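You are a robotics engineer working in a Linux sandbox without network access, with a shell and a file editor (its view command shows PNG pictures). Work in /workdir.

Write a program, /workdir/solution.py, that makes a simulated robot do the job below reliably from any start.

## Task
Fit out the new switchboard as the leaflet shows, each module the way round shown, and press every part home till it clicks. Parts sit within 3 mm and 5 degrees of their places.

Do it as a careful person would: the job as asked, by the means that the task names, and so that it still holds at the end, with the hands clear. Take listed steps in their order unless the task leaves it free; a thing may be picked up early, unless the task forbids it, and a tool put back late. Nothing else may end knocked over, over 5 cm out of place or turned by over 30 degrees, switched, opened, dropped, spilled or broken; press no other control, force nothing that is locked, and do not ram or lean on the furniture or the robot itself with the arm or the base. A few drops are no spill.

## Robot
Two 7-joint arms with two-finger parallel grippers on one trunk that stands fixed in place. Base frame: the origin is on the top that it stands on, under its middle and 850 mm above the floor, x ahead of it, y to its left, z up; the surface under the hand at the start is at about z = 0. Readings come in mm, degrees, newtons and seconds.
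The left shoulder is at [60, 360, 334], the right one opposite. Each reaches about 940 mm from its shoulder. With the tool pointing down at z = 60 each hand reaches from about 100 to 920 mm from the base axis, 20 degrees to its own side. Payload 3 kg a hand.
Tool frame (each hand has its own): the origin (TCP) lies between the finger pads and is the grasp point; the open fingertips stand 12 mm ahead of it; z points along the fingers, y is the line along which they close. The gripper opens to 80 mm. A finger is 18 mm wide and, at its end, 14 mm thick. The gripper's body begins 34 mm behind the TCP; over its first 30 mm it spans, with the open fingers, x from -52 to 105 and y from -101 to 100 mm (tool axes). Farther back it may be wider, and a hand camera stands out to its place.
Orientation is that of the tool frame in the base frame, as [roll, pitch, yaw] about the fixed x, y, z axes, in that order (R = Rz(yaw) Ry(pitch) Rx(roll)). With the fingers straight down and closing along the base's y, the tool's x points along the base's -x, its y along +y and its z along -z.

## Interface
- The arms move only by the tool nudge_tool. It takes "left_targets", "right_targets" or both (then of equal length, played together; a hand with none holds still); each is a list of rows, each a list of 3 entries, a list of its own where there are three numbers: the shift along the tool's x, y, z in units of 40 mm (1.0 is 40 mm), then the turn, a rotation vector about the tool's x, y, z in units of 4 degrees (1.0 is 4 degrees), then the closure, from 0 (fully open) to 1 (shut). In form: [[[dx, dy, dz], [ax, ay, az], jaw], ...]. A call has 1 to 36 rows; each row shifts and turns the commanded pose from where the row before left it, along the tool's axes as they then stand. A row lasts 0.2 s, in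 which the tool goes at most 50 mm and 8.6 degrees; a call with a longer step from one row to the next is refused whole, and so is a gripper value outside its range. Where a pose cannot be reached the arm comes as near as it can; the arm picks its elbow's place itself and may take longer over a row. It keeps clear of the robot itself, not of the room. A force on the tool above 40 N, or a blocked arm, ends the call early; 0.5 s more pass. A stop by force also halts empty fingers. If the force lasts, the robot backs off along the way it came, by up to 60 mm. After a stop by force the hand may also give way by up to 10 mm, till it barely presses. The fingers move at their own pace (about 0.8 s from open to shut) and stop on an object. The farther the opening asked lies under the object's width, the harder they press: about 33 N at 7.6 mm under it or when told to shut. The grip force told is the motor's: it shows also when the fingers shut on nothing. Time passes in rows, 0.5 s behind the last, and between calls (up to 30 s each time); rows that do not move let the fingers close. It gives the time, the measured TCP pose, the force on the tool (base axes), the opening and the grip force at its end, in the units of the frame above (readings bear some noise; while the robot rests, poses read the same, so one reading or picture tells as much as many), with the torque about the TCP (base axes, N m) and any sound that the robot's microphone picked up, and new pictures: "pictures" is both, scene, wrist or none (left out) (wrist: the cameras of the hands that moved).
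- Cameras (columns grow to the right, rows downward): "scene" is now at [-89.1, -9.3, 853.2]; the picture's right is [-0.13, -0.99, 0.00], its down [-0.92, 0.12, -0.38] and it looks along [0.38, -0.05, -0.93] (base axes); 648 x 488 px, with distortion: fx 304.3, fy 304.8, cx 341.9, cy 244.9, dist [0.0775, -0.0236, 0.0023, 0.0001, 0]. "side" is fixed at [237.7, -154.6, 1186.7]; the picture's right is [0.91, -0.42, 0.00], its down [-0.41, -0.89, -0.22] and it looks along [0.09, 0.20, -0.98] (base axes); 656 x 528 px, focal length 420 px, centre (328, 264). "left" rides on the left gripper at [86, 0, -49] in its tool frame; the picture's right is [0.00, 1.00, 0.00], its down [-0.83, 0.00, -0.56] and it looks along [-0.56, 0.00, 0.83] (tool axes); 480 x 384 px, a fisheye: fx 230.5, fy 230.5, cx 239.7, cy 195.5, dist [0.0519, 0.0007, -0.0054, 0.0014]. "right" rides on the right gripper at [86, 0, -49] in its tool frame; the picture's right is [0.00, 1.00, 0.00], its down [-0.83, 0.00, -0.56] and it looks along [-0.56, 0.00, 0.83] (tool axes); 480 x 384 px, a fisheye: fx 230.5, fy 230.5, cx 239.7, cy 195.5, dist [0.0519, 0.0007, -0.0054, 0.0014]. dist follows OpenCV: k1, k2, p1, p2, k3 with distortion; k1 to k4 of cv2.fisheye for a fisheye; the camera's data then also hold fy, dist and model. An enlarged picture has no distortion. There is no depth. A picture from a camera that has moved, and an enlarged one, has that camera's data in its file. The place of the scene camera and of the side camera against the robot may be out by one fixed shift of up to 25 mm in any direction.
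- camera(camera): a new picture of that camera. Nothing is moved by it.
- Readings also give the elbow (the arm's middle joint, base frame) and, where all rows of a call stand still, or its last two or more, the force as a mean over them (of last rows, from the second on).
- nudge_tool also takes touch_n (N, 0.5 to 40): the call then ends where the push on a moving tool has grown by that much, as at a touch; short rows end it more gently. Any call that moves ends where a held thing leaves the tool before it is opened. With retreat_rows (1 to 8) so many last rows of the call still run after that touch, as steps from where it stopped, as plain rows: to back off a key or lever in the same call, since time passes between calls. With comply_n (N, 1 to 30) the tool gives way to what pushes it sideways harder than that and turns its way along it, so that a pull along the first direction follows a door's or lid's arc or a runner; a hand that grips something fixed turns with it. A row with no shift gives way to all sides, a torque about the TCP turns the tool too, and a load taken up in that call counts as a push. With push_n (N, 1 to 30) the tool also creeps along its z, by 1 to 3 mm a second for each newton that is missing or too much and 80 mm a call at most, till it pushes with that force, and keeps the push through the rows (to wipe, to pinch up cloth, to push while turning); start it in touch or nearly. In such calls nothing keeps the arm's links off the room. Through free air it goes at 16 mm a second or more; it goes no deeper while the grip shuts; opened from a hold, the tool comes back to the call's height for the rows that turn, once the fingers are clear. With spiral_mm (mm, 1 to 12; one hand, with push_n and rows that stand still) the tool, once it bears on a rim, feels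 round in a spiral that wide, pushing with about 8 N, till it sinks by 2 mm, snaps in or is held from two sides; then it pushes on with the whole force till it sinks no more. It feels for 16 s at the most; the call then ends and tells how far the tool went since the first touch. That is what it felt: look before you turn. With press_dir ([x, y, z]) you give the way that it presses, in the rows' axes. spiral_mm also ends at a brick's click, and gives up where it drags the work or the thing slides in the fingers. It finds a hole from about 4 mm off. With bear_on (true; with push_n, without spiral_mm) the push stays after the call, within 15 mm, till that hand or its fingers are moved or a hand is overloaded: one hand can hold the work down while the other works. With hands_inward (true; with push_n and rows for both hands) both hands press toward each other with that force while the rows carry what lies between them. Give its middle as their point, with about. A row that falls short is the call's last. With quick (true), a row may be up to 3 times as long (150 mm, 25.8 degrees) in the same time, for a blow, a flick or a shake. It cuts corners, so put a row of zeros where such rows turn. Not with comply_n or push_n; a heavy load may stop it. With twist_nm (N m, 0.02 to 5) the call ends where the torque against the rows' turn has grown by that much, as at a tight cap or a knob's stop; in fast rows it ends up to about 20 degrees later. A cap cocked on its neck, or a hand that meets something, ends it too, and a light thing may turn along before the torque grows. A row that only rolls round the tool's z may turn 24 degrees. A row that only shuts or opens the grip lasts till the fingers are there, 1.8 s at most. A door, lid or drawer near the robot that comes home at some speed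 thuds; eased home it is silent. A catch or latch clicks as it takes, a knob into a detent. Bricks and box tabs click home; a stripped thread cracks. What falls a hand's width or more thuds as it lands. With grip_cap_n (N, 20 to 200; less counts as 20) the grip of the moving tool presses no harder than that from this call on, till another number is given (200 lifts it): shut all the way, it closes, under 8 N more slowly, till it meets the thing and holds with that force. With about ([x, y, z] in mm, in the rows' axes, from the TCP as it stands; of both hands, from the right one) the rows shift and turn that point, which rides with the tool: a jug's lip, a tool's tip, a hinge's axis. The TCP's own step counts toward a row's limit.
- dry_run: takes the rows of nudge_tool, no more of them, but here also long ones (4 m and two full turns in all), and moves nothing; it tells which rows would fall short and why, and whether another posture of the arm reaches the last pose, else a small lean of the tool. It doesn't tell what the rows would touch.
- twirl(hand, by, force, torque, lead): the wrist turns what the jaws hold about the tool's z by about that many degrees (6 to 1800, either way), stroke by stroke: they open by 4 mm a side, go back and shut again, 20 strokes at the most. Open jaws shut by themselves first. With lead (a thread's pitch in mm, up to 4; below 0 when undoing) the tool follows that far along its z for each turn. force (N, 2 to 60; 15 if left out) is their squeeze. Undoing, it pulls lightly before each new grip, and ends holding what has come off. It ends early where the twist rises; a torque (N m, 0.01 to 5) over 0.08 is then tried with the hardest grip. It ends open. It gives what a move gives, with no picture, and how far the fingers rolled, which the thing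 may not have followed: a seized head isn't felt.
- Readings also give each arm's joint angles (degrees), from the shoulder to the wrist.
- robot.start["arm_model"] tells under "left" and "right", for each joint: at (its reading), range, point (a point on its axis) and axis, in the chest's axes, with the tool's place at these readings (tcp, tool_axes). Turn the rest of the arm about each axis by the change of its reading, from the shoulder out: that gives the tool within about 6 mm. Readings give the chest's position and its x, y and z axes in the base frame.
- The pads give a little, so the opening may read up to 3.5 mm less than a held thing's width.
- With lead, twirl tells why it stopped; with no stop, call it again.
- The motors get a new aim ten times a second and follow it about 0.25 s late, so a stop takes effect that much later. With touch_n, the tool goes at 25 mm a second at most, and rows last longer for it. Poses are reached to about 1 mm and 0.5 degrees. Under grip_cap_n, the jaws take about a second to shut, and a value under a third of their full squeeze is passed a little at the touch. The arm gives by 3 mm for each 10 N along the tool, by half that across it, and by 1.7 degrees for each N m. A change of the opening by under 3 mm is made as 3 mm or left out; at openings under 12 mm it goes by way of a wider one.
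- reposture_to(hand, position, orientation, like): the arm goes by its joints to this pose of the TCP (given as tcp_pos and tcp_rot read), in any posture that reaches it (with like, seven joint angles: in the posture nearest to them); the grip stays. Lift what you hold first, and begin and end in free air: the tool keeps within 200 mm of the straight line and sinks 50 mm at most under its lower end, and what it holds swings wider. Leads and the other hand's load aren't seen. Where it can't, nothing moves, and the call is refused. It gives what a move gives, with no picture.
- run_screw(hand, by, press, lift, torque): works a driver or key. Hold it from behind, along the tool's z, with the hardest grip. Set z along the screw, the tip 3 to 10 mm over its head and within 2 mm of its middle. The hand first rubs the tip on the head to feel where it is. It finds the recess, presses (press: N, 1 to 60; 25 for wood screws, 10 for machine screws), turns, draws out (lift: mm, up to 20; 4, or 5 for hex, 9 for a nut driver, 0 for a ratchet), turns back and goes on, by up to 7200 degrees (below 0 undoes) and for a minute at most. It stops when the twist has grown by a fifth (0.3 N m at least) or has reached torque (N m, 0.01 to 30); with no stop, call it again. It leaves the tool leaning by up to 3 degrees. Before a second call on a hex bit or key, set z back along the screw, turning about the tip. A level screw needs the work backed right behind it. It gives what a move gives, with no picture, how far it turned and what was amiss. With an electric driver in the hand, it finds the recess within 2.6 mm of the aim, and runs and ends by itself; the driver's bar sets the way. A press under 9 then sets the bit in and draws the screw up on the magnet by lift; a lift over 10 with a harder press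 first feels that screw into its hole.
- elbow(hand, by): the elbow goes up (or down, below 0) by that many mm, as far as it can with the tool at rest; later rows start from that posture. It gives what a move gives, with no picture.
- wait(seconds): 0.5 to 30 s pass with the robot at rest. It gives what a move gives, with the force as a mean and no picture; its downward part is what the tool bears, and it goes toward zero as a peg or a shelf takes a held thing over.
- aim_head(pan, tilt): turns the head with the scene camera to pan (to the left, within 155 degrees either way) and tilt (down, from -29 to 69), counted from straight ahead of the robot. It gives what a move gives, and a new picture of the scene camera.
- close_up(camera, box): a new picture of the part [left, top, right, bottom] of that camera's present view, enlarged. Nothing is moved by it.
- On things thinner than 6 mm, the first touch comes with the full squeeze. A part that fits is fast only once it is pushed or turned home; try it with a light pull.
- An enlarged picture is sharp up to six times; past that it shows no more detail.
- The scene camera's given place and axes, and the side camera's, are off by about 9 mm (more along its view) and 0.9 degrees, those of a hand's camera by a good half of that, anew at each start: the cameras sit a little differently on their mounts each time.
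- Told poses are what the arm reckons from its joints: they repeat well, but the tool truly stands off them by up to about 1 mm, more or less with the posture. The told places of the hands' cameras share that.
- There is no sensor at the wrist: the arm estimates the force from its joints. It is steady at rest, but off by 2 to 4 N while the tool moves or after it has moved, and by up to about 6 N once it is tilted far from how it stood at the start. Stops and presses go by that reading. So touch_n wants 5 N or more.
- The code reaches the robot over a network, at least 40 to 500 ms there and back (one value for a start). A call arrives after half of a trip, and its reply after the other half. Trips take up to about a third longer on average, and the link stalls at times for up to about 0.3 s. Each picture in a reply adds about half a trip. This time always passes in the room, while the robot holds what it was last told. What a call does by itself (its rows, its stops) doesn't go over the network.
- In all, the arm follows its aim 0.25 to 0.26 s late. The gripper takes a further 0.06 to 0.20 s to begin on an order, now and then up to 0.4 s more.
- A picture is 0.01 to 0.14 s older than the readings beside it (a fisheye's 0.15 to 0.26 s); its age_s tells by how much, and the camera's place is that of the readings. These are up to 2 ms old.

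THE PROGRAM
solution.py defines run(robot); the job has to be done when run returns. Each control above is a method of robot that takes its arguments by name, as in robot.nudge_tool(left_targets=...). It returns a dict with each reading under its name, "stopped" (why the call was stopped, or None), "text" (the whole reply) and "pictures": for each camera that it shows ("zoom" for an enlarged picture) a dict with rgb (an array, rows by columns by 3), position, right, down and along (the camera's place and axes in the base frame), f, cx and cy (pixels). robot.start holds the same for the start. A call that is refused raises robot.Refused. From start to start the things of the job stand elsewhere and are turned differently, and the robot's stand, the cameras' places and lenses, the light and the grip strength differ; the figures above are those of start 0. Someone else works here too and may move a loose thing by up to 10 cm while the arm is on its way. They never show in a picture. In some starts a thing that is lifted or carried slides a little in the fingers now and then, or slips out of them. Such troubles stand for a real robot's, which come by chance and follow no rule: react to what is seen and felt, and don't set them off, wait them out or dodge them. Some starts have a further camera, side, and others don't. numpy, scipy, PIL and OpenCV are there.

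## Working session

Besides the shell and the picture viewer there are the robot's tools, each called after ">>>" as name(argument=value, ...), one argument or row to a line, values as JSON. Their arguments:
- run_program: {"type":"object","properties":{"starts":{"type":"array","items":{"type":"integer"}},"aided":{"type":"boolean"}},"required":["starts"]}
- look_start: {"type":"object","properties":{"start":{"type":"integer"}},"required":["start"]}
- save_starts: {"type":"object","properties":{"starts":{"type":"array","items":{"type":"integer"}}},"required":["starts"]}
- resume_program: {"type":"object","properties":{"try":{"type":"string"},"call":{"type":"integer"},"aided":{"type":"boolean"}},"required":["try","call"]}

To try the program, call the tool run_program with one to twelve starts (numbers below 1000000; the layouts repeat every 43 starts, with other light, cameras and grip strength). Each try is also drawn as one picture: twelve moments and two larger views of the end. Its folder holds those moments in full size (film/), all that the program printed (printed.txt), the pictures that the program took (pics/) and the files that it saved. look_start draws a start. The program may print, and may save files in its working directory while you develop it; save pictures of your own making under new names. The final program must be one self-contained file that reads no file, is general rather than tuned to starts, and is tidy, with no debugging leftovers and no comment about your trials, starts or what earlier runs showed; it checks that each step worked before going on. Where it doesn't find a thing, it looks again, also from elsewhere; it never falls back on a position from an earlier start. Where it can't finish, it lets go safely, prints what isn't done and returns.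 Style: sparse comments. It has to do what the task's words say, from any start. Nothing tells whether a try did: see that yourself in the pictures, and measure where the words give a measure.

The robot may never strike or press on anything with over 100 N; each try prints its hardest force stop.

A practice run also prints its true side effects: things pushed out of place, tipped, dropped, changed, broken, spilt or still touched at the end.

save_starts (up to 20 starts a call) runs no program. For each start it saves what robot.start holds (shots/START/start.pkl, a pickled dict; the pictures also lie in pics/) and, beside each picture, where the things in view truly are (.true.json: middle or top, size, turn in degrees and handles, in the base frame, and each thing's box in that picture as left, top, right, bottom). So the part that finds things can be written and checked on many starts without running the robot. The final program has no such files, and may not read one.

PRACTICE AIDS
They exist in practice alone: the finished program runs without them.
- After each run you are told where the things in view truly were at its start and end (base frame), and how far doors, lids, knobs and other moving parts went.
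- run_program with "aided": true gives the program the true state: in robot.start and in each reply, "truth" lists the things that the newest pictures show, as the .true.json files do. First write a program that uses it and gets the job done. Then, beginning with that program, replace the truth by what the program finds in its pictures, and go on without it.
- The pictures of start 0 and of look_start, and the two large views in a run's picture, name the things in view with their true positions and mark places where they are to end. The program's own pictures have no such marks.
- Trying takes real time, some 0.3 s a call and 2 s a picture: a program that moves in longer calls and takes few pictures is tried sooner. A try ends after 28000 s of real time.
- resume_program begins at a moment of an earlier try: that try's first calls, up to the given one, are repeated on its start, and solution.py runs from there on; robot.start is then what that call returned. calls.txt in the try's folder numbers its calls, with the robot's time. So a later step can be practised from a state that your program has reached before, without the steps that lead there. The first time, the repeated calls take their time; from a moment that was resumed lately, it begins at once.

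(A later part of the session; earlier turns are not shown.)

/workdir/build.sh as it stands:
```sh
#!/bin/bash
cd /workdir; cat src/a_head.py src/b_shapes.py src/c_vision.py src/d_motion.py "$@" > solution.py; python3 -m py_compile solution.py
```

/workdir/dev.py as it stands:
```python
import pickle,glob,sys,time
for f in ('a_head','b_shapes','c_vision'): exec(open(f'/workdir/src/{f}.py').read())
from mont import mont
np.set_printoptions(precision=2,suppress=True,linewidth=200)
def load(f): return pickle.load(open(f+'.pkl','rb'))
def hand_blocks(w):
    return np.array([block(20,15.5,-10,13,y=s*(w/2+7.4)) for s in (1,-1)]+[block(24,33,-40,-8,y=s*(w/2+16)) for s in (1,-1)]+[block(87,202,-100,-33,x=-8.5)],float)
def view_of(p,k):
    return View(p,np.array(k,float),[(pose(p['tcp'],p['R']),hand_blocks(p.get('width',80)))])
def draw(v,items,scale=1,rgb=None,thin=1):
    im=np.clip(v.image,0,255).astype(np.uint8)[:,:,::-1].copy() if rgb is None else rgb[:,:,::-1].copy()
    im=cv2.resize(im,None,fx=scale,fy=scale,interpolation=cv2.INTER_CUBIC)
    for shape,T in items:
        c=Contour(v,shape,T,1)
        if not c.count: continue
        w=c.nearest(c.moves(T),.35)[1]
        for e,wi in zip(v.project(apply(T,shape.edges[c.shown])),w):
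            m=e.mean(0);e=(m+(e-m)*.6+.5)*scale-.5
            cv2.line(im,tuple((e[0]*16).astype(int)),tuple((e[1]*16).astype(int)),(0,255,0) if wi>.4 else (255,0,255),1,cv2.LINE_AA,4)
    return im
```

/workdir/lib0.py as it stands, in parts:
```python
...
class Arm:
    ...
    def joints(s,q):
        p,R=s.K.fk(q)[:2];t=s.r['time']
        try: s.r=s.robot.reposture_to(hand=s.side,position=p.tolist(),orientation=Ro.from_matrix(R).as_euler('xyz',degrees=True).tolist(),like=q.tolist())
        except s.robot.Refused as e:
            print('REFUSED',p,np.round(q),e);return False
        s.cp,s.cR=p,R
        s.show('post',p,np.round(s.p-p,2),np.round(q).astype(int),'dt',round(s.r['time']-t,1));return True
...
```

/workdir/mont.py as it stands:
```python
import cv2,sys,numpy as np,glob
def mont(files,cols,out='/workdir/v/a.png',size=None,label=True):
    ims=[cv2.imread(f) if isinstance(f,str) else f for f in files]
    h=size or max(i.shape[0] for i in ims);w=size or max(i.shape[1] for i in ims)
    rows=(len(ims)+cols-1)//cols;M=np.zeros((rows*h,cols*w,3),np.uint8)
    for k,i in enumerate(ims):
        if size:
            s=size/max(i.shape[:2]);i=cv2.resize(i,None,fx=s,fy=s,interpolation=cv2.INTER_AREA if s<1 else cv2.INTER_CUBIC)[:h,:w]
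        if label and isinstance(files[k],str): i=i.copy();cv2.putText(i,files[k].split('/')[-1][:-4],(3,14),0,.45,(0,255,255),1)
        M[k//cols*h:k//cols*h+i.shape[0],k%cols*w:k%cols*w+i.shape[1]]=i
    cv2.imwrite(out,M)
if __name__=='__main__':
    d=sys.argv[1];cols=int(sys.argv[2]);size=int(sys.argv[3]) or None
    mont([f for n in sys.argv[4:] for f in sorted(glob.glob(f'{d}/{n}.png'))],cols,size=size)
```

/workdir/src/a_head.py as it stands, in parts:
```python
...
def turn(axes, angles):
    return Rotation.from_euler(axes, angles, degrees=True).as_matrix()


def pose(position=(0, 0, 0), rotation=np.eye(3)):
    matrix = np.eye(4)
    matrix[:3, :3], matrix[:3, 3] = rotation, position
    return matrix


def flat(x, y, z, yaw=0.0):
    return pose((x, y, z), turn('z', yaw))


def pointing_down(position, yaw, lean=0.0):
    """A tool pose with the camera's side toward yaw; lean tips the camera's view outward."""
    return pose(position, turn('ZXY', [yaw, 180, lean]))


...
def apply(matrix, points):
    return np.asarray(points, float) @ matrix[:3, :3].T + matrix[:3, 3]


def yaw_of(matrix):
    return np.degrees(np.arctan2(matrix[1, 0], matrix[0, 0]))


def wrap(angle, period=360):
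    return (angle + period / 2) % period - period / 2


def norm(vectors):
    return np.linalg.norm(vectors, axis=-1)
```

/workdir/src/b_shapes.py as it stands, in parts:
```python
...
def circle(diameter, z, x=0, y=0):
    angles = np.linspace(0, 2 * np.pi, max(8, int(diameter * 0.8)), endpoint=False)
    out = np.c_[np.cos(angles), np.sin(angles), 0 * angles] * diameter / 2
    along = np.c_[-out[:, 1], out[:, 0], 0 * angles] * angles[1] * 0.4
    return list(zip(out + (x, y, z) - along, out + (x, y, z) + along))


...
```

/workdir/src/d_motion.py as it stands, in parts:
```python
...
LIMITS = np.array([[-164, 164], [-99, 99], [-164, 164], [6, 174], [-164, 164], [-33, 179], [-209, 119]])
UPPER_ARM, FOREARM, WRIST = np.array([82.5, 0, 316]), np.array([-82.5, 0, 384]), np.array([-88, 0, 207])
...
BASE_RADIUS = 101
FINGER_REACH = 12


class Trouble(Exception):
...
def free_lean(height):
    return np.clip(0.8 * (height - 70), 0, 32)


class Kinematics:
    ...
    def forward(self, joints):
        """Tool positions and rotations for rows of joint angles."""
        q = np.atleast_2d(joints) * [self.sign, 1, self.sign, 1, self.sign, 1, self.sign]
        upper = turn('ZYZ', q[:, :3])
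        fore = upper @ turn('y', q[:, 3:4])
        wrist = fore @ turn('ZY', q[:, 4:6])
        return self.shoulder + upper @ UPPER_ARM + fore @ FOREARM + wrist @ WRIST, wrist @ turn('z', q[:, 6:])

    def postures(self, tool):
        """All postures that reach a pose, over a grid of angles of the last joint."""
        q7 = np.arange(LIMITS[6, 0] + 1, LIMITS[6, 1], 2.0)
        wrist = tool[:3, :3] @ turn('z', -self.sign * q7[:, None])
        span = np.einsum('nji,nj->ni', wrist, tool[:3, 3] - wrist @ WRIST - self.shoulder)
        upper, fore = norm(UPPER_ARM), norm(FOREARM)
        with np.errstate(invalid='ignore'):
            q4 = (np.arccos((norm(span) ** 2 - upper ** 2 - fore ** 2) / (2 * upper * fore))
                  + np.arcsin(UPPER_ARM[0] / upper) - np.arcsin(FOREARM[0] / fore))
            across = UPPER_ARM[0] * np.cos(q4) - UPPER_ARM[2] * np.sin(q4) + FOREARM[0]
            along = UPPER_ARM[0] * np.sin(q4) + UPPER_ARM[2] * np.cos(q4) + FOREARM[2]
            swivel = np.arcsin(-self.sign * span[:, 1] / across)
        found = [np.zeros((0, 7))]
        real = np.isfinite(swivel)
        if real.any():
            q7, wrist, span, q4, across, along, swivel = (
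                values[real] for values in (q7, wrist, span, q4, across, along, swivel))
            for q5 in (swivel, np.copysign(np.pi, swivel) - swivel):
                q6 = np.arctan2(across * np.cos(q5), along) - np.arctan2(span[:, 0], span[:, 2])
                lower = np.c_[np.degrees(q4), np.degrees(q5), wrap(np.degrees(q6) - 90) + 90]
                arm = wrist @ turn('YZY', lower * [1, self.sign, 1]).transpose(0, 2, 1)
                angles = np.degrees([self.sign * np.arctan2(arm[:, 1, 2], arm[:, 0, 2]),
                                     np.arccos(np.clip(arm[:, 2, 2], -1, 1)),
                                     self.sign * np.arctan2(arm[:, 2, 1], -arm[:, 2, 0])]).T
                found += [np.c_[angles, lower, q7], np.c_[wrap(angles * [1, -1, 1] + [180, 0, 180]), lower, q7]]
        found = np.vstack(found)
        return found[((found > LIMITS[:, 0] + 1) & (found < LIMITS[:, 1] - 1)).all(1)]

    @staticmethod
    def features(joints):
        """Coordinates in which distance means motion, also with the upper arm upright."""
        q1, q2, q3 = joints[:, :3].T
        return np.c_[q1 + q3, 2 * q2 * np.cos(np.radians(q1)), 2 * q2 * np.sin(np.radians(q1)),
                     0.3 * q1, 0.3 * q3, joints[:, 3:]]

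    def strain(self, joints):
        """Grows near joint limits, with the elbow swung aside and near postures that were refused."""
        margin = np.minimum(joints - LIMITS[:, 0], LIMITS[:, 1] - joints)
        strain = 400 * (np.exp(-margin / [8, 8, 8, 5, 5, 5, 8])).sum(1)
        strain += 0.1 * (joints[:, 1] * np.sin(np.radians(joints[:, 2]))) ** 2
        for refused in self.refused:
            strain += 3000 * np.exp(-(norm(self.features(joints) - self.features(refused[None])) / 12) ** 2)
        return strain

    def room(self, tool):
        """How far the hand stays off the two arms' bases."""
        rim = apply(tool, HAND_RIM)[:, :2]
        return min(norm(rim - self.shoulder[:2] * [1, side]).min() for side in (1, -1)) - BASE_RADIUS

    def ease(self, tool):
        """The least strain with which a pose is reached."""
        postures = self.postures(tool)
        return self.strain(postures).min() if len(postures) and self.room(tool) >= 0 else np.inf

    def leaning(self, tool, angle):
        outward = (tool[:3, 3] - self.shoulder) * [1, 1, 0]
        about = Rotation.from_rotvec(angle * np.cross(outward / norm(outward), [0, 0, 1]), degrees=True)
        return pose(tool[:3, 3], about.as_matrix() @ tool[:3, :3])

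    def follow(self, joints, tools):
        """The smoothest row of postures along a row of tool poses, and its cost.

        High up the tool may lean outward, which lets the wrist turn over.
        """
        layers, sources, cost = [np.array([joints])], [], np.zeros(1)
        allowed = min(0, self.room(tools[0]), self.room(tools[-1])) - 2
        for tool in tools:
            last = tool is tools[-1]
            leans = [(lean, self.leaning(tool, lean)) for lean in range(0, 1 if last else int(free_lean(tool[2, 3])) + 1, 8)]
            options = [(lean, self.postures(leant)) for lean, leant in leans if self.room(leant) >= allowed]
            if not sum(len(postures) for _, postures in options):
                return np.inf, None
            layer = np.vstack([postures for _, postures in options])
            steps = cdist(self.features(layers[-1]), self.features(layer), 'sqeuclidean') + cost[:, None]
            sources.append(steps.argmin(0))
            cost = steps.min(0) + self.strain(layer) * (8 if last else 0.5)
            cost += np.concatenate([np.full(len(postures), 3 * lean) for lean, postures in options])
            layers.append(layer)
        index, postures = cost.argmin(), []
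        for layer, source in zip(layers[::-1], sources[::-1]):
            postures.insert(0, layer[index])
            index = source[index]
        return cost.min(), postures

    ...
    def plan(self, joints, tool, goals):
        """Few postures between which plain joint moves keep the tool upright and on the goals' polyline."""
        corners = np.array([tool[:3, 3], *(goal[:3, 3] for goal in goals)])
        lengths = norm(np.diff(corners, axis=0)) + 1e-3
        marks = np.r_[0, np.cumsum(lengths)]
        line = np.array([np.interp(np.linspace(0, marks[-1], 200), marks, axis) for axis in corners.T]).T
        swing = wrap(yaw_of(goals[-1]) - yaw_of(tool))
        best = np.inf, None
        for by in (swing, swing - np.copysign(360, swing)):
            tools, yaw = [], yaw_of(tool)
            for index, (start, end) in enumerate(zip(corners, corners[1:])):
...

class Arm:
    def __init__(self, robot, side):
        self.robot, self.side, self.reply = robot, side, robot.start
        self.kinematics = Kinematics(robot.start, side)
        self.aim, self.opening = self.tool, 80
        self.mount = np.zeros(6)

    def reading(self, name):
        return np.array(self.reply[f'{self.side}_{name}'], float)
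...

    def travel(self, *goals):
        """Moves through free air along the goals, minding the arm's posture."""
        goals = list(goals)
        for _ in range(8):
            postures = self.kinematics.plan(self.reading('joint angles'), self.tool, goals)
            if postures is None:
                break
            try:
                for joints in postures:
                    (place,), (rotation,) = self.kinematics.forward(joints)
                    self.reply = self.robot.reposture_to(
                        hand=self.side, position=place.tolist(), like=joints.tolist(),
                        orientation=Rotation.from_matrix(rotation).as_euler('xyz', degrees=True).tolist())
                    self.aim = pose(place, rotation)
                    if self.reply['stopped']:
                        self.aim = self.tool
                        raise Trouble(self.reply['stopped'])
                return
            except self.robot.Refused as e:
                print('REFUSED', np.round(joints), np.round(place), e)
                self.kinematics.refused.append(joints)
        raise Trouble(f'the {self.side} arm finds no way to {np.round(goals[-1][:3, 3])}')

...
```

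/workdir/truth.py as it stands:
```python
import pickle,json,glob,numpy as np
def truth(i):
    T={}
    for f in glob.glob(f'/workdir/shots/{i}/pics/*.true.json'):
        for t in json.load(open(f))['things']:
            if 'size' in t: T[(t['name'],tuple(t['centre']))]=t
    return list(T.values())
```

```bash
cd /workdir && cat > t3.py <<'EOF'
from dev import *
exec(open('src/d_motion.py').read())
from scipy.optimize import minimize
O=[o for s in (5,3,2) for o in pickle.load(open(f'runs/012_start{s}/out.pk','rb'))]
G=np.array([o[0] for o in O]);J=np.array([o[2] if o[3] is None else o[3] for o in O]);good=np.array([o[3] is not None for o in O])
import matplotlib; matplotlib.use('Agg'); import matplotlib.pyplot as plt
q=J*np.c_[G,G*G,G,G*G,G,G*G,G]
fig,ax=plt.subplots(2,3,figsize=(16,9))
for i,g in enumerate((-1,1)):
    m=G==g
    for a,(u,v) in zip(ax[i],((4,3),(2,3),(5,3))):
        a.scatter(q[m,u],q[m,v],c=np.where(good[m],'g','r'),s=12);a.set_title(f'{g} q{u+1} vs q{v+1}')
plt.tight_layout();plt.savefig('v/a.png',dpi=80)
EOF
python3 t3.py
```

```text
Traceback (most recent call last):
  File "/workdir/t3.py", line 6, in <module>
    import matplotlib; matplotlib.use('Agg'); import matplotlib.pyplot as plt
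    ^^^^^^^^^^^^^^^^^
ModuleNotFoundError: No module named 'matplotlib'
```

View /workdir/v/a.png

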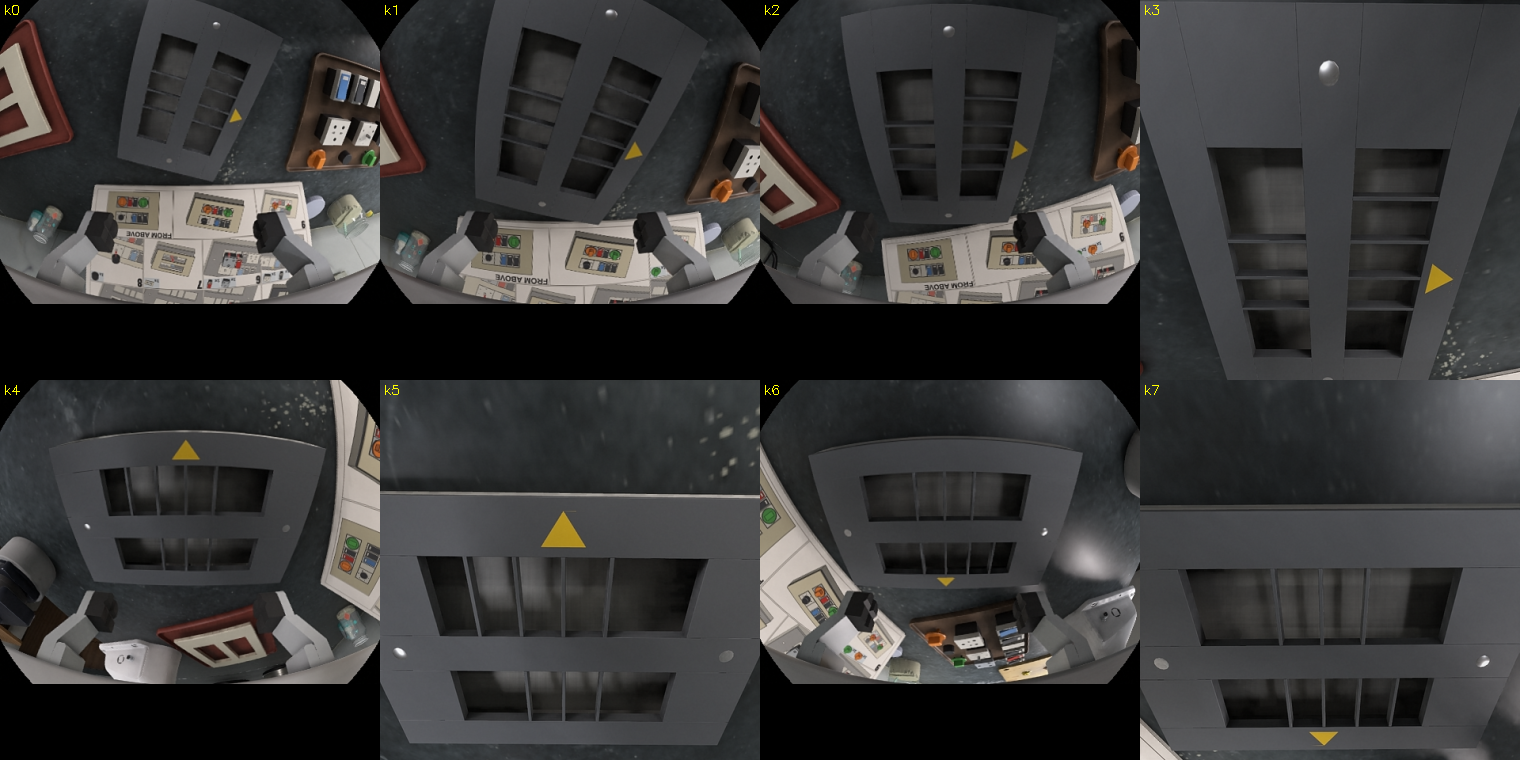

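```bash
cd /workdir && cat > t3.py <<'EOF'
from dev import *
O=[o for s in (5,3,2) for o in pickle.load(open(f'runs/012_start{s}/out.pk','rb'))]
G=np.array([o[0] for o in O]);J=np.array([o[2] if o[3] is None else o[3] for o in O]);good=np.array([o[3] is not None for o in O])
q=J*np.c_[G,G*G,G,G*G,G,G*G,G];ims=[]
for g in (-1,1):
    for u,v in ((4,3),(2,3),(2,4)):
        im=np.full((400,480,3),255,np.uint8);lo,hi=q.min(0),q.max(0)
        for x,k in zip(q[G==g],good[G==g]):
            t=(x-lo)/(hi-lo);cv2.circle(im,(int(10+460*t[u]),int(390-370*t[v])),3,(0,160,0) if k else (0,0,255),-1)
        cv2.putText(im,f'{g} q{u+1}[{lo[u]:.0f},{hi[u]:.0f}] q{v+1}[{lo[v]:.0f},{hi[v]:.0f}]',(3,12),0,.45,(0,0,0));im[:,-1]=0;im[-1]=0;ims.append(im)
mont(ims,3)
EOF
python3 t3.py
```

```text
(no output)
```

View /workdir/v/a.png

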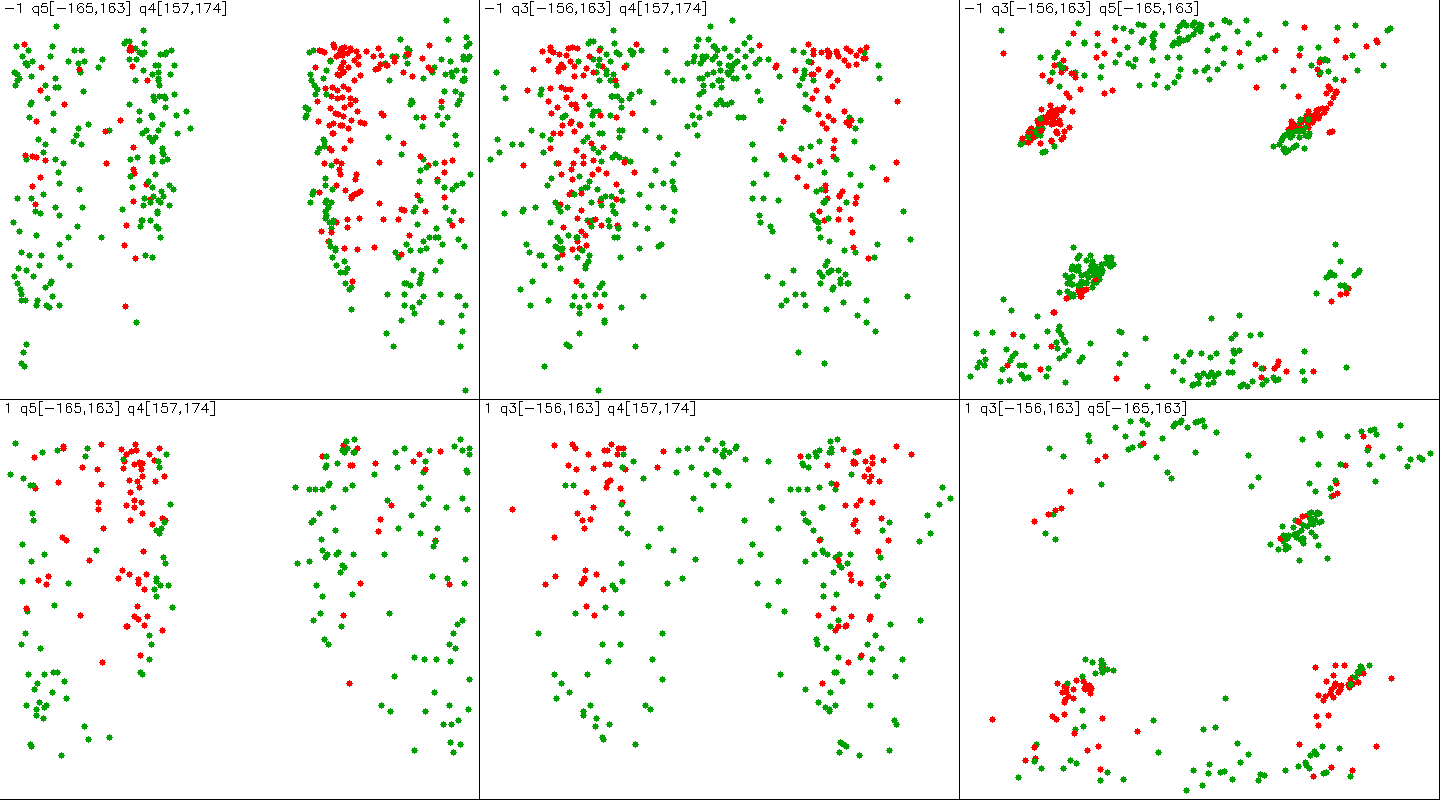

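```bash
cd /workdir && cat > t3.py <<'EOF'
from dev import *
exec(open('src/d_motion.py').read())
from scipy.optimize import minimize
O=[o for s in (5,3,2) for o in pickle.load(open(f'runs/012_start{s}/out.pk','rb'))]
J=np.array([o[2] if o[3] is None else o[3] for o in O]);good=np.array([o[3] is not None for o in O]);J0=np.array([o[1] for o in O])
def frames(q):
    R1=turn('z',q[:,:1]);R3=turn('ZYZ',q[:,:3]);R4=R3@turn('y',q[:,3:4]);R5=R4@turn('z',q[:,4:5]);R6=R5@turn('y',q[:,5:6])
    return R1,R3,R5,R6,R3@UPPER_ARM+R4@FOREARM,R6@turn('z',q[:,6:])
R1,R3,R5,R6,W,R7=frames(J)
def clear(p,each=False):
    A=np.stack([R1[:,:,1]*k for k in(-p[0],0,p[1])]+[0*W+[0,0,-k] for k in (80,160)],1)
    B=np.stack([W+R5[:,:,1]*p[2],W+R5[:,:,1]*p[3]+R5[:,:,2]*p[4],W+R5[:,:,2]*p[5]]+[W+R6@[-88,0,k] for k in(p[6],60)],1)
    D=norm(A[:,:,None]-B[:,None])-np.array([0,0,0,p[7],p[7]])[:,None]-np.array([p[8],p[9],p[10],p[11],p[12]])
    return D if each else D.min((1,2))
w=np.where(good,1,.5)
for sg in (1,-1):
    p0=np.array([74,74,85*sg,85*sg,-70,0,-20,0,125,110,130,125,120.])
    f=lambda p:(w*np.minimum(np.logaddexp(0,-np.where(good,1,-1)*clear(p)/3),np.where(good,99,4))).sum()+((p-p0)**2).sum()/1000
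    r=minimize(f,p0,method='Powell');c=clear(r.x);print(sg,r.fun,r.x.round(),'\nrefused c>0',(c[~good]>0).sum(),np.sort(c[~good])[::-1][:40:2].round(),'\nok c<0',(c[good]<0).sum(),np.sort(c[good])[:10])
    D=clear(r.x,1);u=np.unique([np.unravel_index(d.argmin(),d.shape) for d in D[~good]],axis=0,return_counts=True);print(dict(zip(map(tuple,u[0].tolist()),u[1].tolist())))
    if sg==1 or r.fun<best: best=r.fun;cb=c
for i in np.where(~good&(cb>8))[0][:25]: print(round(cb[i]),J[i].round(),J0[i].round())
EOF
python3 t3.py
```

```text
1 103.26972534620998 [ 84.  88.  84.  81. -63.   4.  -6.  -0. 123. 103. 122. 111. 113.] 
refused c>0 52 [81. 76. 63. 61. 55. 50. 45. 38. 37. 36. 31. 27. 23. 23. 21. 19. 17.  9.  6.  4.] 
ok c<0 5 [-9.28 -0.72 -0.54 -0.52 -0.45  0.27  0.72  0.88  1.33  1.4 ]
{(0, 1): 86, (0, 2): 9, (0, 3): 20, (2, 0): 1, (2, 1): 102, (2, 2): 21, (2, 3): 16}
-1 319.06854356309316 [ 93.  82. -72. -47. -54.  13. -37.   0.  85.  85. 155. 108. 121.] 
refused c>0 154 [58. 50. 47. 45. 41. 40. 39. 39. 38. 38. 37. 37. 36. 35. 34. 33. 32. 32. 30. 28.] 
ok c<0 30 [-11.71  -8.24  -7.92  -7.57  -7.56  -7.15  -6.55  -5.15  -4.63  -4.58]
{(0, 1): 1, (0, 2): 92, (0, 3): 14, (0, 4): 8, (2, 2): 122, (2, 3): 15, (2, 4): 3}
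50 [-57. -93.  75. 167.  76.  97.  96.] [-24. -74.  66. 168.  63.  79. 107.]
58 [-67. -85.  68. 167.  68.  90.  58.] [-64. -63.  79. 173.  76.  64.  59.]
23 [-52. -87.  78. 172.  77.  88.  48.] [-64. -63.  79. 173.  76.  64.  59.]
20 [-40. -16.  54. 173. 154.   9. -22.] [  4.  -5.   8. 172. 156.  -4.  26.]
81 [ -39.  -97.   79.  161.   82.  100. -124.] [-17. -87.  70. 174.  70.  90. -99.]
55 [ -65.  -81.   79.  166.   77.   83. -132.] [-17. -87.  70. 174.  70.  90. -99.]
61 [ -57.  -72.   68.  166.   65.   78. -154.] [-17. -87.  70. 174.  70.  90. -99.]
47 [ -44.  -73.   81.  167.   77.   75. -172.] [ -31.  -88.   71.  168.   74.   90. -176.]
38 [125.  78. -95. 169.  86.  77.  52.] [ 118.   57. -104.  173.   72.   60.   40.]
76 [ 115.   94. -106.  163.   75.   98.   60.] [ 118.   57. -104.  173.   72.   60.   40.]
45 [ -53.  -83.   98.  168.   96.   81. -152.] [ -41.  -83.   66.  169.   67.   86. -179.]
64 [-51. -70.  89. 164.  84.  70.  48.] [-66. -53.  87. 170.  80.  54.  46.]
19 [-53. -75.  80. 173.  78.  77.  42.] [-66. -53.  87. 170.  80.  54.  46.]
33 [-54. -74.  69. 171.  67.  77.  52.] [-66. -53.  87. 170.  80.  54.  46.]
43 [-55. -86.  77. 168.  77.  88.  58.] [-59. -46.  94. 169. 109.  36. 103.]
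37 [-70. -88.  97. 169.  97.  86.  46.] [-59. -46.  94. 169. 109.  36. 103.]
61 [-61. -83.  79. 165.  82.  82.  38.] [-59. -46.  94. 169. 109.  36. 103.]
25 [ 123.   94. -105.  173.   79.   92.   74.] [ 104.   86. -105.  160.   75.   92.   60.]
23 [ 115.   97. -101.  173.   80.   98.   30.] [ 104.   86. -105.  160.   75.   92.   60.]
9 [ -96.   27.  115.  170.  -54.   30. -110.] [-108.   50.  118.  168.  -54.   56.  -88.]
23 [-53. -87.  78. 172.  78.  89. 108.] [-73. -69.  84. 166.  79.  71.  94.]
37 [-52. -83.  99. 169.  97.  82. 112.] [-73. -69.  84. 166.  79.  71.  94.]
31 [-49. -65.  98. 170. 107.  56.  60.] [-54. -54.  71. 164.  62.  60.  56.]
28 [ 118.   92. -111.  173.   73.   91.   36.] [118.  63. -98. 171.  79.  64.  44.]
27 [ 117.   92. -102.  172.   79.   93.   96.] [118.  63. -98. 171.  79.  64.  44.]
```

```bash
cd /workdir && python3 - <<'EOF'
s=open('src/d_motion.py').read()
s=s.replace('''    def strain(self, joints):
        """Grows near joint limits, with the elbow swung aside and near postures that were refused."""
        margin = np.minimum(joints - LIMITS[:, 0], LIMITS[:, 1] - joints)
        strain = 400 * (np.exp(-margin / [8, 8, 8, 5, 5, 5, 8])).sum(1)
        strain += 0.1 * (joints[:, 1] * np.sin(np.radians(joints[:, 2]))) ** 2
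''','''    @staticmethod
    def wrist_gap(joints):
        """The gap between the wrist's housings and the arm's own shoulder, all taken as balls."""
        upper = turn('ZYZ', joints[:, :3])
        fore = upper @ turn('YZ', joints[:, 3:5])
        centre = upper @ (UPPER_ARM + turn('y', joints[:, 3:4]) @ FOREARM)[..., None]
        wrist = centre + np.concatenate([fore @ np.array([[0, 84, 0], [0, 81, -63], [0, 0, 4]]).T,
                                         fore @ turn('y', joints[:, 5:6]) @ np.array([[-88, 0, -6], [-88, 0, 60]]).T], 2)
        shoulder = turn('z', joints[:, :1]) @ np.array([[0, -86, 0], [0, 88, 0], [0, 0, 0], [0, 0, -80], [0, 0, -160]]).T
        gaps = np.linalg.norm(shoulder[..., None] - wrist[:, :, None], axis=1) - [123, 103, 122, 111, 113]
        return gaps.min((1, 2))

    def strain(self, joints):
        """Grows near joint limits, near the arm itself, with the elbow swung aside and near refused postures."""
        margin = np.minimum(joints - LIMITS[:, 0], LIMITS[:, 1] - joints)
        strain = 400 * (np.exp(-margin / [8, 8, 8, 5, 5, 5, 8])).sum(1)
        strain += 2000 * np.exp(-np.maximum(self.wrist_gap(joints), -30) / 5)
        strain += 0.1 * (joints[:, 1] * np.sin(np.radians(joints[:, 2]))) ** 2
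''')
s=s.replace('''        return found[((found > LIMITS[:, 0] + 1) & (found < LIMITS[:, 1] - 1)).all(1)]
''','''        found = found[((found > LIMITS[:, 0] + 1) & (found < LIMITS[:, 1] - 1)).all(1) & (np.abs(found[:, 1]) < 65)]
        return found[self.wrist_gap(found) > 2] if len(found) else found
''')
a=s.index('    def follow(self');b=s.index('class Arm:')
s=s[:a]+'''    def follow(self, joints, tools, hang):
        """The smoothest row of postures along a row of tool poses, and its cost.

        High up the tool may lean outward, which lets the wrist turn over.
        """
        layers, sources, cost = [np.array([joints])], [], np.zeros(1)
        allowed = min(0, self.room(tools[0]), self.room(tools[-1])) - 2
        for tool in tools:
            last = tool is tools[-1]
            leans = {lean: self.leaning(tool, lean) for lean in range(0, 1 if last else int(free_lean(tool[2, 3] - hang)) + 1, 8)}
            options = {lean: self.postures(leant) for lean, leant in leans.items() if self.room(leant) >= allowed}
            if not sum(map(len, options.values())):
                return np.inf, None
            layer = np.vstack(list(options.values()))
            steps = cdist(self.features(layers[-1]), self.features(layer), 'sqeuclidean') + cost[:, None]
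            sources.append(steps.argmin(0))
            cost = steps.min(0) + self.strain(layer) * (8 if last else 0.5)
            cost += np.concatenate([np.full(len(postures), 3 * lean) for lean, postures in options.items()])
            layers.append(layer)
        index, postures = cost.argmin(), []
        for layer, source in zip(layers[::-1], sources[::-1]):
            postures.insert(0, layer[index])
            index = source[index]
        return cost.min(), postures

    def strays(self, first, last, line, hang):
        """How badly a plain joint move leaves a line of points or the upright, or grazes the arm; 1 is fair."""
        between = np.linspace(first, last, 9)[1:-1]
        places, rotations = self.forward(between)
        off = norm(places[:, None] - line).min(1) / np.interp(places[:, 2] - hang, [80, 110], [3, 8])
        lean = np.degrees(np.arccos(np.clip(-rotations[:, 2, 2], -1, 1))) - free_lean(places[:, 2] - hang)
        return max(off.max(), lean.max() / 4, 1 - self.wrist_gap(between).min() / 2)

    def thinned(self, joints, postures, line, hang):
        """The fewest of these postures that still keep the tool on the line."""
        chosen = [joints]
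        while postures:
            near = [i for i, posture in enumerate(postures) if np.abs(posture - chosen[-1]).max() < 60]
            index = next((i for i in near[::-1] if self.strays(chosen[-1], postures[i], line, hang) < 1), 0)
            if self.strays(chosen[-1], postures[index], line, hang) > 2.5:
                return None
            chosen.append(postures[index])
            postures = postures[index + 1:]
        return chosen[1:]

    def climb(self, place, height):
        """Corners of the way up from a place; near its base the arm can only rise slantwise."""
        outward = (place - self.shoulder) * [1, 1, 0]
        radius = norm(outward)
        steep = max(min(height, 74 + 0.55 * (radius - 162)), place[2])
        out = outward / radius * max(height - steep, 0) / 0.55
        return [np.r_[place[:2], steep], np.r_[(place + out)[:2], max(height, steep)]]

    def plan(self, joints, tool, goal, hang=0):
        """Postures that take the tool up, across and down to the goal; hang is extra room for a wide load."""
        height = CARRY_HEIGHT + hang
        up = [tool[:3, 3], *self.climb(tool[:3, 3], height)]
        down = [*self.climb(goal[:3, 3], height)[::-1], goal[:3, 3]]
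        open_ground = np.array([310, -60 * self.sign, height + 20])
        swing = wrap(yaw_of(goal) - yaw_of(tool))
        for detour in ([], [open_ground], [open_ground + [0, 0, 60]]):
            corners = np.array([*up, *detour, *down])
            lengths = norm(np.diff(corners, axis=0))
            marks = np.r_[0, np.cumsum(lengths + 1e-3)]
            line = np.array([np.interp(np.linspace(0, marks[-1], 400), marks, axis) for axis in corners.T]).T
            crossing = np.r_[0, 0, np.ones(len(detour) + 1), 0, 0] / (len(detour) + 1)
            plans = []
            for by in (swing, swing - np.copysign(360, swing)):
                counts = np.ceil(np.maximum(lengths / 15 - 0.01, crossing * max(abs(by) / 10, 10))).astype(int)
                tools = [pointing_down(start + (end - start) * t, yaw_of(tool) + by * (done + share * (t - 1)))
                         for start, end, count, share, done in zip(corners, corners[1:], counts, crossing, crossing.cumsum())
                         for t in np.linspace(0, 1, count + 1)[1:]]
                cost, postures = self.follow(joints, tools, hang)
                postures = postures and self.thinned(joints, postures, line, hang)
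                if postures:
                    plans.append((cost + 20 * abs(by), postures))
            if plans:
                return min(plans, key=lambda plan: plan[0])[1]
        return None


'''+s[b:]
s=s.replace("FINGER_REACH = 12\n","FINGER_REACH = 12\nCARRY_HEIGHT = 110\n")
s=s.replace('''    def travel(self, *goals):
        """Moves through free air along the goals, minding the arm's posture."""
        goals = list(goals)
''','''    def travel(self, goal, hang=0):
        """Moves up, across and down through free air, minding the arm's posture."""
''').replace("self.tool, goals)","self.tool, goal, hang)").replace("goals[-1][:3, 3]","goal[:3, 3]")
open('src/d_motion.py','w').write(s)
EOF
cat > t_plan.py <<'EOF'
from dev import *
from truth import truth
exec(open('src/d_motion.py').read())
D=pointing_down
SL={'blue bell push':(-11.25,32),'blank module':(11.25,32),'fan regulator':(45,32),'white outlet module':(-45,-32),'red lamp rocker':(11.25,-32),'grey outlet module':(45,-32),'black rocker':(-56.25,32),'black fan knob':(45,32),'green safety cap':(-45,-32),'orange safety cap':(45,-32)}
for s in map(int,sys.argv[1:]):
    st=pickle.load(open(f'shots/{s}/start.pkl','rb'));T=truth(s);out=[];t0=time.time()
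    K=Kinematics(st,'left');q=np.array(st['left_joint angles'])
    def go(g,hang=0):
        global q
        p,R=K.forward(q);r=K.plan(q,pose(p[0],R[0]),g,hang)
        out.append(str(len(r)) if r else 'FAIL%s%d'%(g[:3,3].round(),yaw_of(g)))
        if r: q=r[-1]
    c=[t for t in T if t['name']=='switchboard case'][0];C=flat(*c['centre'][:2],0,c['yaw'])
    for y in (420,220,20): go(D([350,y,220],0))
    for t in T:
        if t['name'] in SL:
            x,y,_=t['centre'];off=90 if x<350 else -90
            if 270<x<350: off=min((0,90,180,270),key=lambda o:K.ease(D([x,y,41],t['yaw']+o))+K.ease(D([x,y,70],t['yaw']+o)))
            go(D([x,y,66],t['yaw']+off));go(D(apply(C,[*SL[t['name']],85]),c['yaw']+off))
    K=Kinematics(st,'right');q=np.array(st['right_joint angles']);out.append('|')
    go(D([280,-620,400],135));go(D([350,-400,220],0));go(D([*c['centre'][:2],150],c['yaw']))
    t=[t for t in T if t['name']=='cover plate'][0];x,y,_=t['centre'];x=max(x,266)
    go(D([x,y,60],t['yaw']));go(D([*c['centre'][:2],80],c['yaw']),45)
    print(s,'%.0fs'%(time.time()-t0),*out)
EOF
(python3 t_plan.py 0 1 2 3 4 5 6 7 &  python3 t_plan.py 27 11 26 29 13 22 9 20; wait)
```

```text
0 21s 4 2 2 10 9 9 9 7 7 8 8 8 7 6 7 7 7 9 9 8 9 7 7 7 7 4 7 | 4 4 6 12 10
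1 18s 3 2 2 9 6 7 7 4 4 6 7 7 6 6 6 8 5 6 8 9 8 7 6 7 7 6 5 | 6 4 4 10 FAIL[271.   1.  80.]-18
2 20s 3 2 2 10 8 9 9 5 5 6 6 5 FAIL[229. -22.  85.]-25 3 4 5 5 7 8 6 7 7 6 7 7 4 5 | 7 4 5 9 FAIL[219.  32.  80.]-115
3 17s 3 2 2 12 8 10 10 6 6 8 8 7 5 5 7 8 7 8 8 10 9 6 6 7 8 6 5 | 5 4 4 8 FAIL[260.  10.  80.]19
4 17s 3 2 2 10 9 10 10 6 6 7 8 7 6 6 7 7 8 9 8 9 8 7 6 7 7 6 5 | 6 4 3 12 FAIL[251.  -4.  80.]33
5 16s 4 2 2 11 8 10 11 7 6 8 8 7 6 6 8 7 7 9 10 8 7 6 6 6 6 6 5 | 5 4 3 7 11
6 18s 4 2 2 11 8 11 12 8 9 8 10 7 9 6 5 8 8 9 10 8 9 6 7 7 7 6 6 | 5 4 6 7 8
7 16s 3 2 2 12 9 9 11 7 6 9 7 8 5 5 7 7 8 9 6 5 5 5 7 8 7 5 7 | 5 4 7 9 11
27 18s 4 2 2 8 8 9 10 7 7 8 6 6 6 4 5 6 8 9 9 9 10 6 6 7 7 5 5 | 4 4 3 9 10
11 20s 4 2 2 12 8 11 11 7 5 7 9 8 8 6 7 8 8 9 9 8 9 7 7 7 7 6 6 | 5 4 5 8 10
26 18s 3 2 2 9 11 12 12 7 7 8 8 8 6 6 8 6 10 11 7 7 6 5 8 7 7 5 5 | 5 4 5 10 12
29 18s 4 2 2 9 6 7 7 4 4 6 7 7 6 5 4 6 5 6 9 7 8 6 6 6 7 5 6 | 5 4 4 9 FAIL[285.  26.  80.]-22
13 17s 4 2 2 12 8 9 9 7 6 7 7 7 7 6 4 5 7 8 9 8 10 8 7 7 6 5 6 | 5 4 4 7 9
22 19s 3 2 2 12 6 FAIL[239. 415.  66.]0 1 4 4 6 7 7 6 6 4 6 5 6 9 8 7 6 6 6 6 5 6 | 5 4 4 9 FAIL[270.  21.  80.]-46
9 18s 3 2 2 12 8 10 10 7 7 8 9 7 8 5 6 9 9 9 10 9 10 6 6 7 7 6 6 | 6 4 3 9 12
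20 18s 3 2 2 11 8 12 9 6 7 8 8 7 6 6 7 7 6 9 8 8 7 6 6 7 6 7 5 | 6 4 4 9 FAIL[232. -27.  80.]43
```

```bash
cd /workdir && cat > t4.py <<'EOF'
exec(open('t_plan.py').read().replace("        out.append(str(len(r))","""        if not r:
            f0=K.follow
            def f(j,t,h):
                c,P=f0(j,t,h)
                if P:
                    P2=np.array([j]+P);d=np.abs(np.diff(P2,axis=0)).max(1);i=np.argsort(-d)[0];print('  cost',round(c),len(P),i,P2[i].round(),P2[i+1].round(),K.forward(P2[i])[0].round(),'end',P2[-1].round())
                else: print('  none',[(x[:3,3].round(),round(K.room(x))) for x in t if not len(K.postures(x)) or K.room(x)<0][:2])
                return c,P
            print(q.round());K.follow=f;K.plan(q,pose(p[0],R[0]),g,hang);K.follow=f0
        out.append(str(len(r))"""))
EOF
python3 t4.py 2 22 | cut -c1-220
```

```text
[-30.  16.  39. 153. 144. -17.  42.]
  cost 71224 32 28 [ 54.  14.  14. 136. 163. -15.  60.] [  66.    4.    0.  164.    6.   -4. -144.] [[235.   6. 110.]] end [  69.    9.   -3.  153.    2.   18. -140.]
  cost 155172 39 10 [-31.   8.  54. 153. 162. -23. 108.] [ -64.   27.  102.  169.  104.  -30. -172.] [[296. 285. 110.]] end [  81.   10.  -13.  153.    7.   18. -144.]
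  cost 71467 34 22 [ 27.   8.  25. 141. 163. -16.  56.] [  42.   -4.   10.  169.   12.   -1. -152.] [[310.  89. 128.]] end [  69.    9.   -3.  153.    2.   18. -140.]
  cost 144990 43 11 [  7.  -9.  26. 165. 163.   0. 114.] [ -24.  -31.   69.  173.   59.   34. -120.] [[312. 249. 118.]] end [ -67.  -14.  138.  152.   27.   20. -158.]
  cost 72905 37 34 [ 53.  15.  16. 132. 163. -17.  60.] [  69.    5.   -1.  162.    7.   -3. -144.] [[237. -14. 118.]] end [  75.   10.   -8.  153.    4.   18. -142.]
  cost 147854 44 12 [-77.   6. 109. 152. 162. -23. 116.] [ -16.  -36.   59.  173.   52.   40. -110.] [[312. 240. 143.]] end [  81.   10.  -13.  153.    7.   18. -144.]
[  29.   11.  -35.  161. -145.  -11.   56.]
  cost 9833 42 10 [  93.    9.  -95.  150. -156.  -25.   74.] [  -1.  -10.   -2.  159. -156.   -8.   70.] [[ 355. -327.  148.]] end [ 22.  15.  40. 150. -29.  20.  24.]
  cost 72540 51 44 [  82.    5.  -21.  139. -163.  -12. -180.] [ 82.  -5. -17. 163.  -9.   6.  18.] [[227.  12. 155.]] end [ 70.  11.  -2. 152.   1.  17.   2.]
  cost 12280 44 10 [  93.    9.  -95.  150. -156.  -25.   74.] [  -1.  -10.   -2.  159. -156.   -8.   70.] [[ 355. -327.  148.]] end [ -1.  26.  60. 148. -52.  29.  40.]
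  cost 72827 53 38 [  96.    3.  -42.  141. -163.  -14. -112.] [ 75.  -9. -19. 165. -15.   8.  90.] [[270. -19. 166.]] end [ 70.  11.  -2. 152.   1.  17.   2.]
  cost 12426 46 9 [  98.    9. -100.  152. -155.  -23.   72.] [   4.  -11.   -7.  161. -155.   -7.   68.] [[ 342. -328.  141.]] end [ 85.  11. -15. 151.  10.  18.  -4.]
  cost 75758 53 36 [  48.   -8.    3.  146. -163.  -10.  -96.] [ 61. -17.  -6. 170. -10.   4. 104.] [[280. -29. 208.]] end [ 85.  11. -15. 151.  10.  18.  -4.]
2 22s 3 2 2 10 8 9 9 5 5 6 6 5 FAIL[229. -22.  85.]-25 3 4 5 5 7 8 6 7 7 6 7 7 4 5 | 7 4 5 9 FAIL[219.  32.  80.]-115
[ -95.  -23.  142.  137. -148.  -28.   64.]
  cost 6371 31 29 [ -43.   -4.   15.  169. -158.   -7.  -50.] [  24.    7.  -50.  164. -156.  -13.  -50.] [[239. 415.  88.]] end [  10.    8.  -39.  164. -150.  -11.  -58.]
  cost 27915 40 6 [-107.   11.  151.  173.  -18.   18.  -36.] [ 12. -14.  46. 173.  31.  20. -60.] [[258. 127. 110.]] end [ 133.   -8. -137.  165.  147.  -11.   28.]
  cost 6820 38 36 [ -43.   -4.   15.  169. -158.   -7.  -50.] [  24.    7.  -50.  164. -156.  -13.  -50.] [[239. 415.  88.]] end [  10.    8.  -39.  164. -150.  -11.  -58.]
  cost 17688 49 3 [ -65.  -10.  102.  159. -102.  -14.   16.] [  7.  -1.  31. 168. -69.  -5. -10.] [[258.  82. 111.]] end [-46.   8.  41. 165. 149. -11.  26.]
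  cost 8086 41 39 [ -43.   -4.   15.  169. -158.   -7.  -50.] [  24.    7.  -50.  164. -156.  -13.  -50.] [[239. 415.  88.]] end [  10.    8.  -39.  164. -150.  -11.  -58.]
  cost 20033 50 10 [ -94.    7.  129.  161. -102.   -2.   78.] [ -6.  -8.  41. 165. -82. -12.  72.] [[283.  72. 150.]] end [ 133.   -8. -137.  165.  147.  -11.   28.]
[  20.   14.  -36.  157. -143.  -14.   52.]
  cost 9829 43 9 [  82.    9.  -95.  150. -156.  -25.   70.] [ -12.  -10.   -2.  159. -156.   -8.   66.] [[ 355. -385.  148.]] end [ 31.  14.  27. 149. -19.  20. -58.]
  cost 87068 46 23 [ 45. -23. -21. 173. -17.  30.  90.] [  26.  -10.   -1.  158. -163.   -8. -112.] [[ 327. -216.  155.]] end [ 31.  14.  27. 149. -19.  20. -58.]
  cost 13340 45 9 [  82.    9.  -95.  150. -156.  -25.   70.] [ -12.  -10.   -2.  159. -156.   -8.   66.] [[ 355. -385.  148.]] end [ -7.  29.  60. 145. -54.  31. -34.]
  cost 89532 54 40 [-14.  -2.  75. 145. 162.  -4.  40.] [  19.   -9.   40.  159.   15.   21. -164.] [[293. -25. 166.]] end [-67. -19. 134. 147.  36.  23. -98.]
  cost 13171 47 9 [  82.    9.  -95.  150. -156.  -25.   70.] [ -12.  -10.   -2.  159. -156.   -8.   66.] [[ 355. -385.  148.]] end [ 27.  15.  30. 149. -22.  20. -56.]
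  cost 90282 54 44 [ 11.  -1.  52. 143. 162.  -6.  80.] [  43.   -8.   18.  162.   11.   10. -120.] [[283.  -4. 180.]] end [ 61.  12.  -0. 149.   0.  18. -72.]
22 21s 3 2 2 12 6 FAIL[239. 415.  66.]0 1 4 4 6 7 7 6 6 4 6 5 6 9 8 7 6 6 6 6 5 6 | 5 4 4 9 FAIL[270.  21.  80.]-46
```

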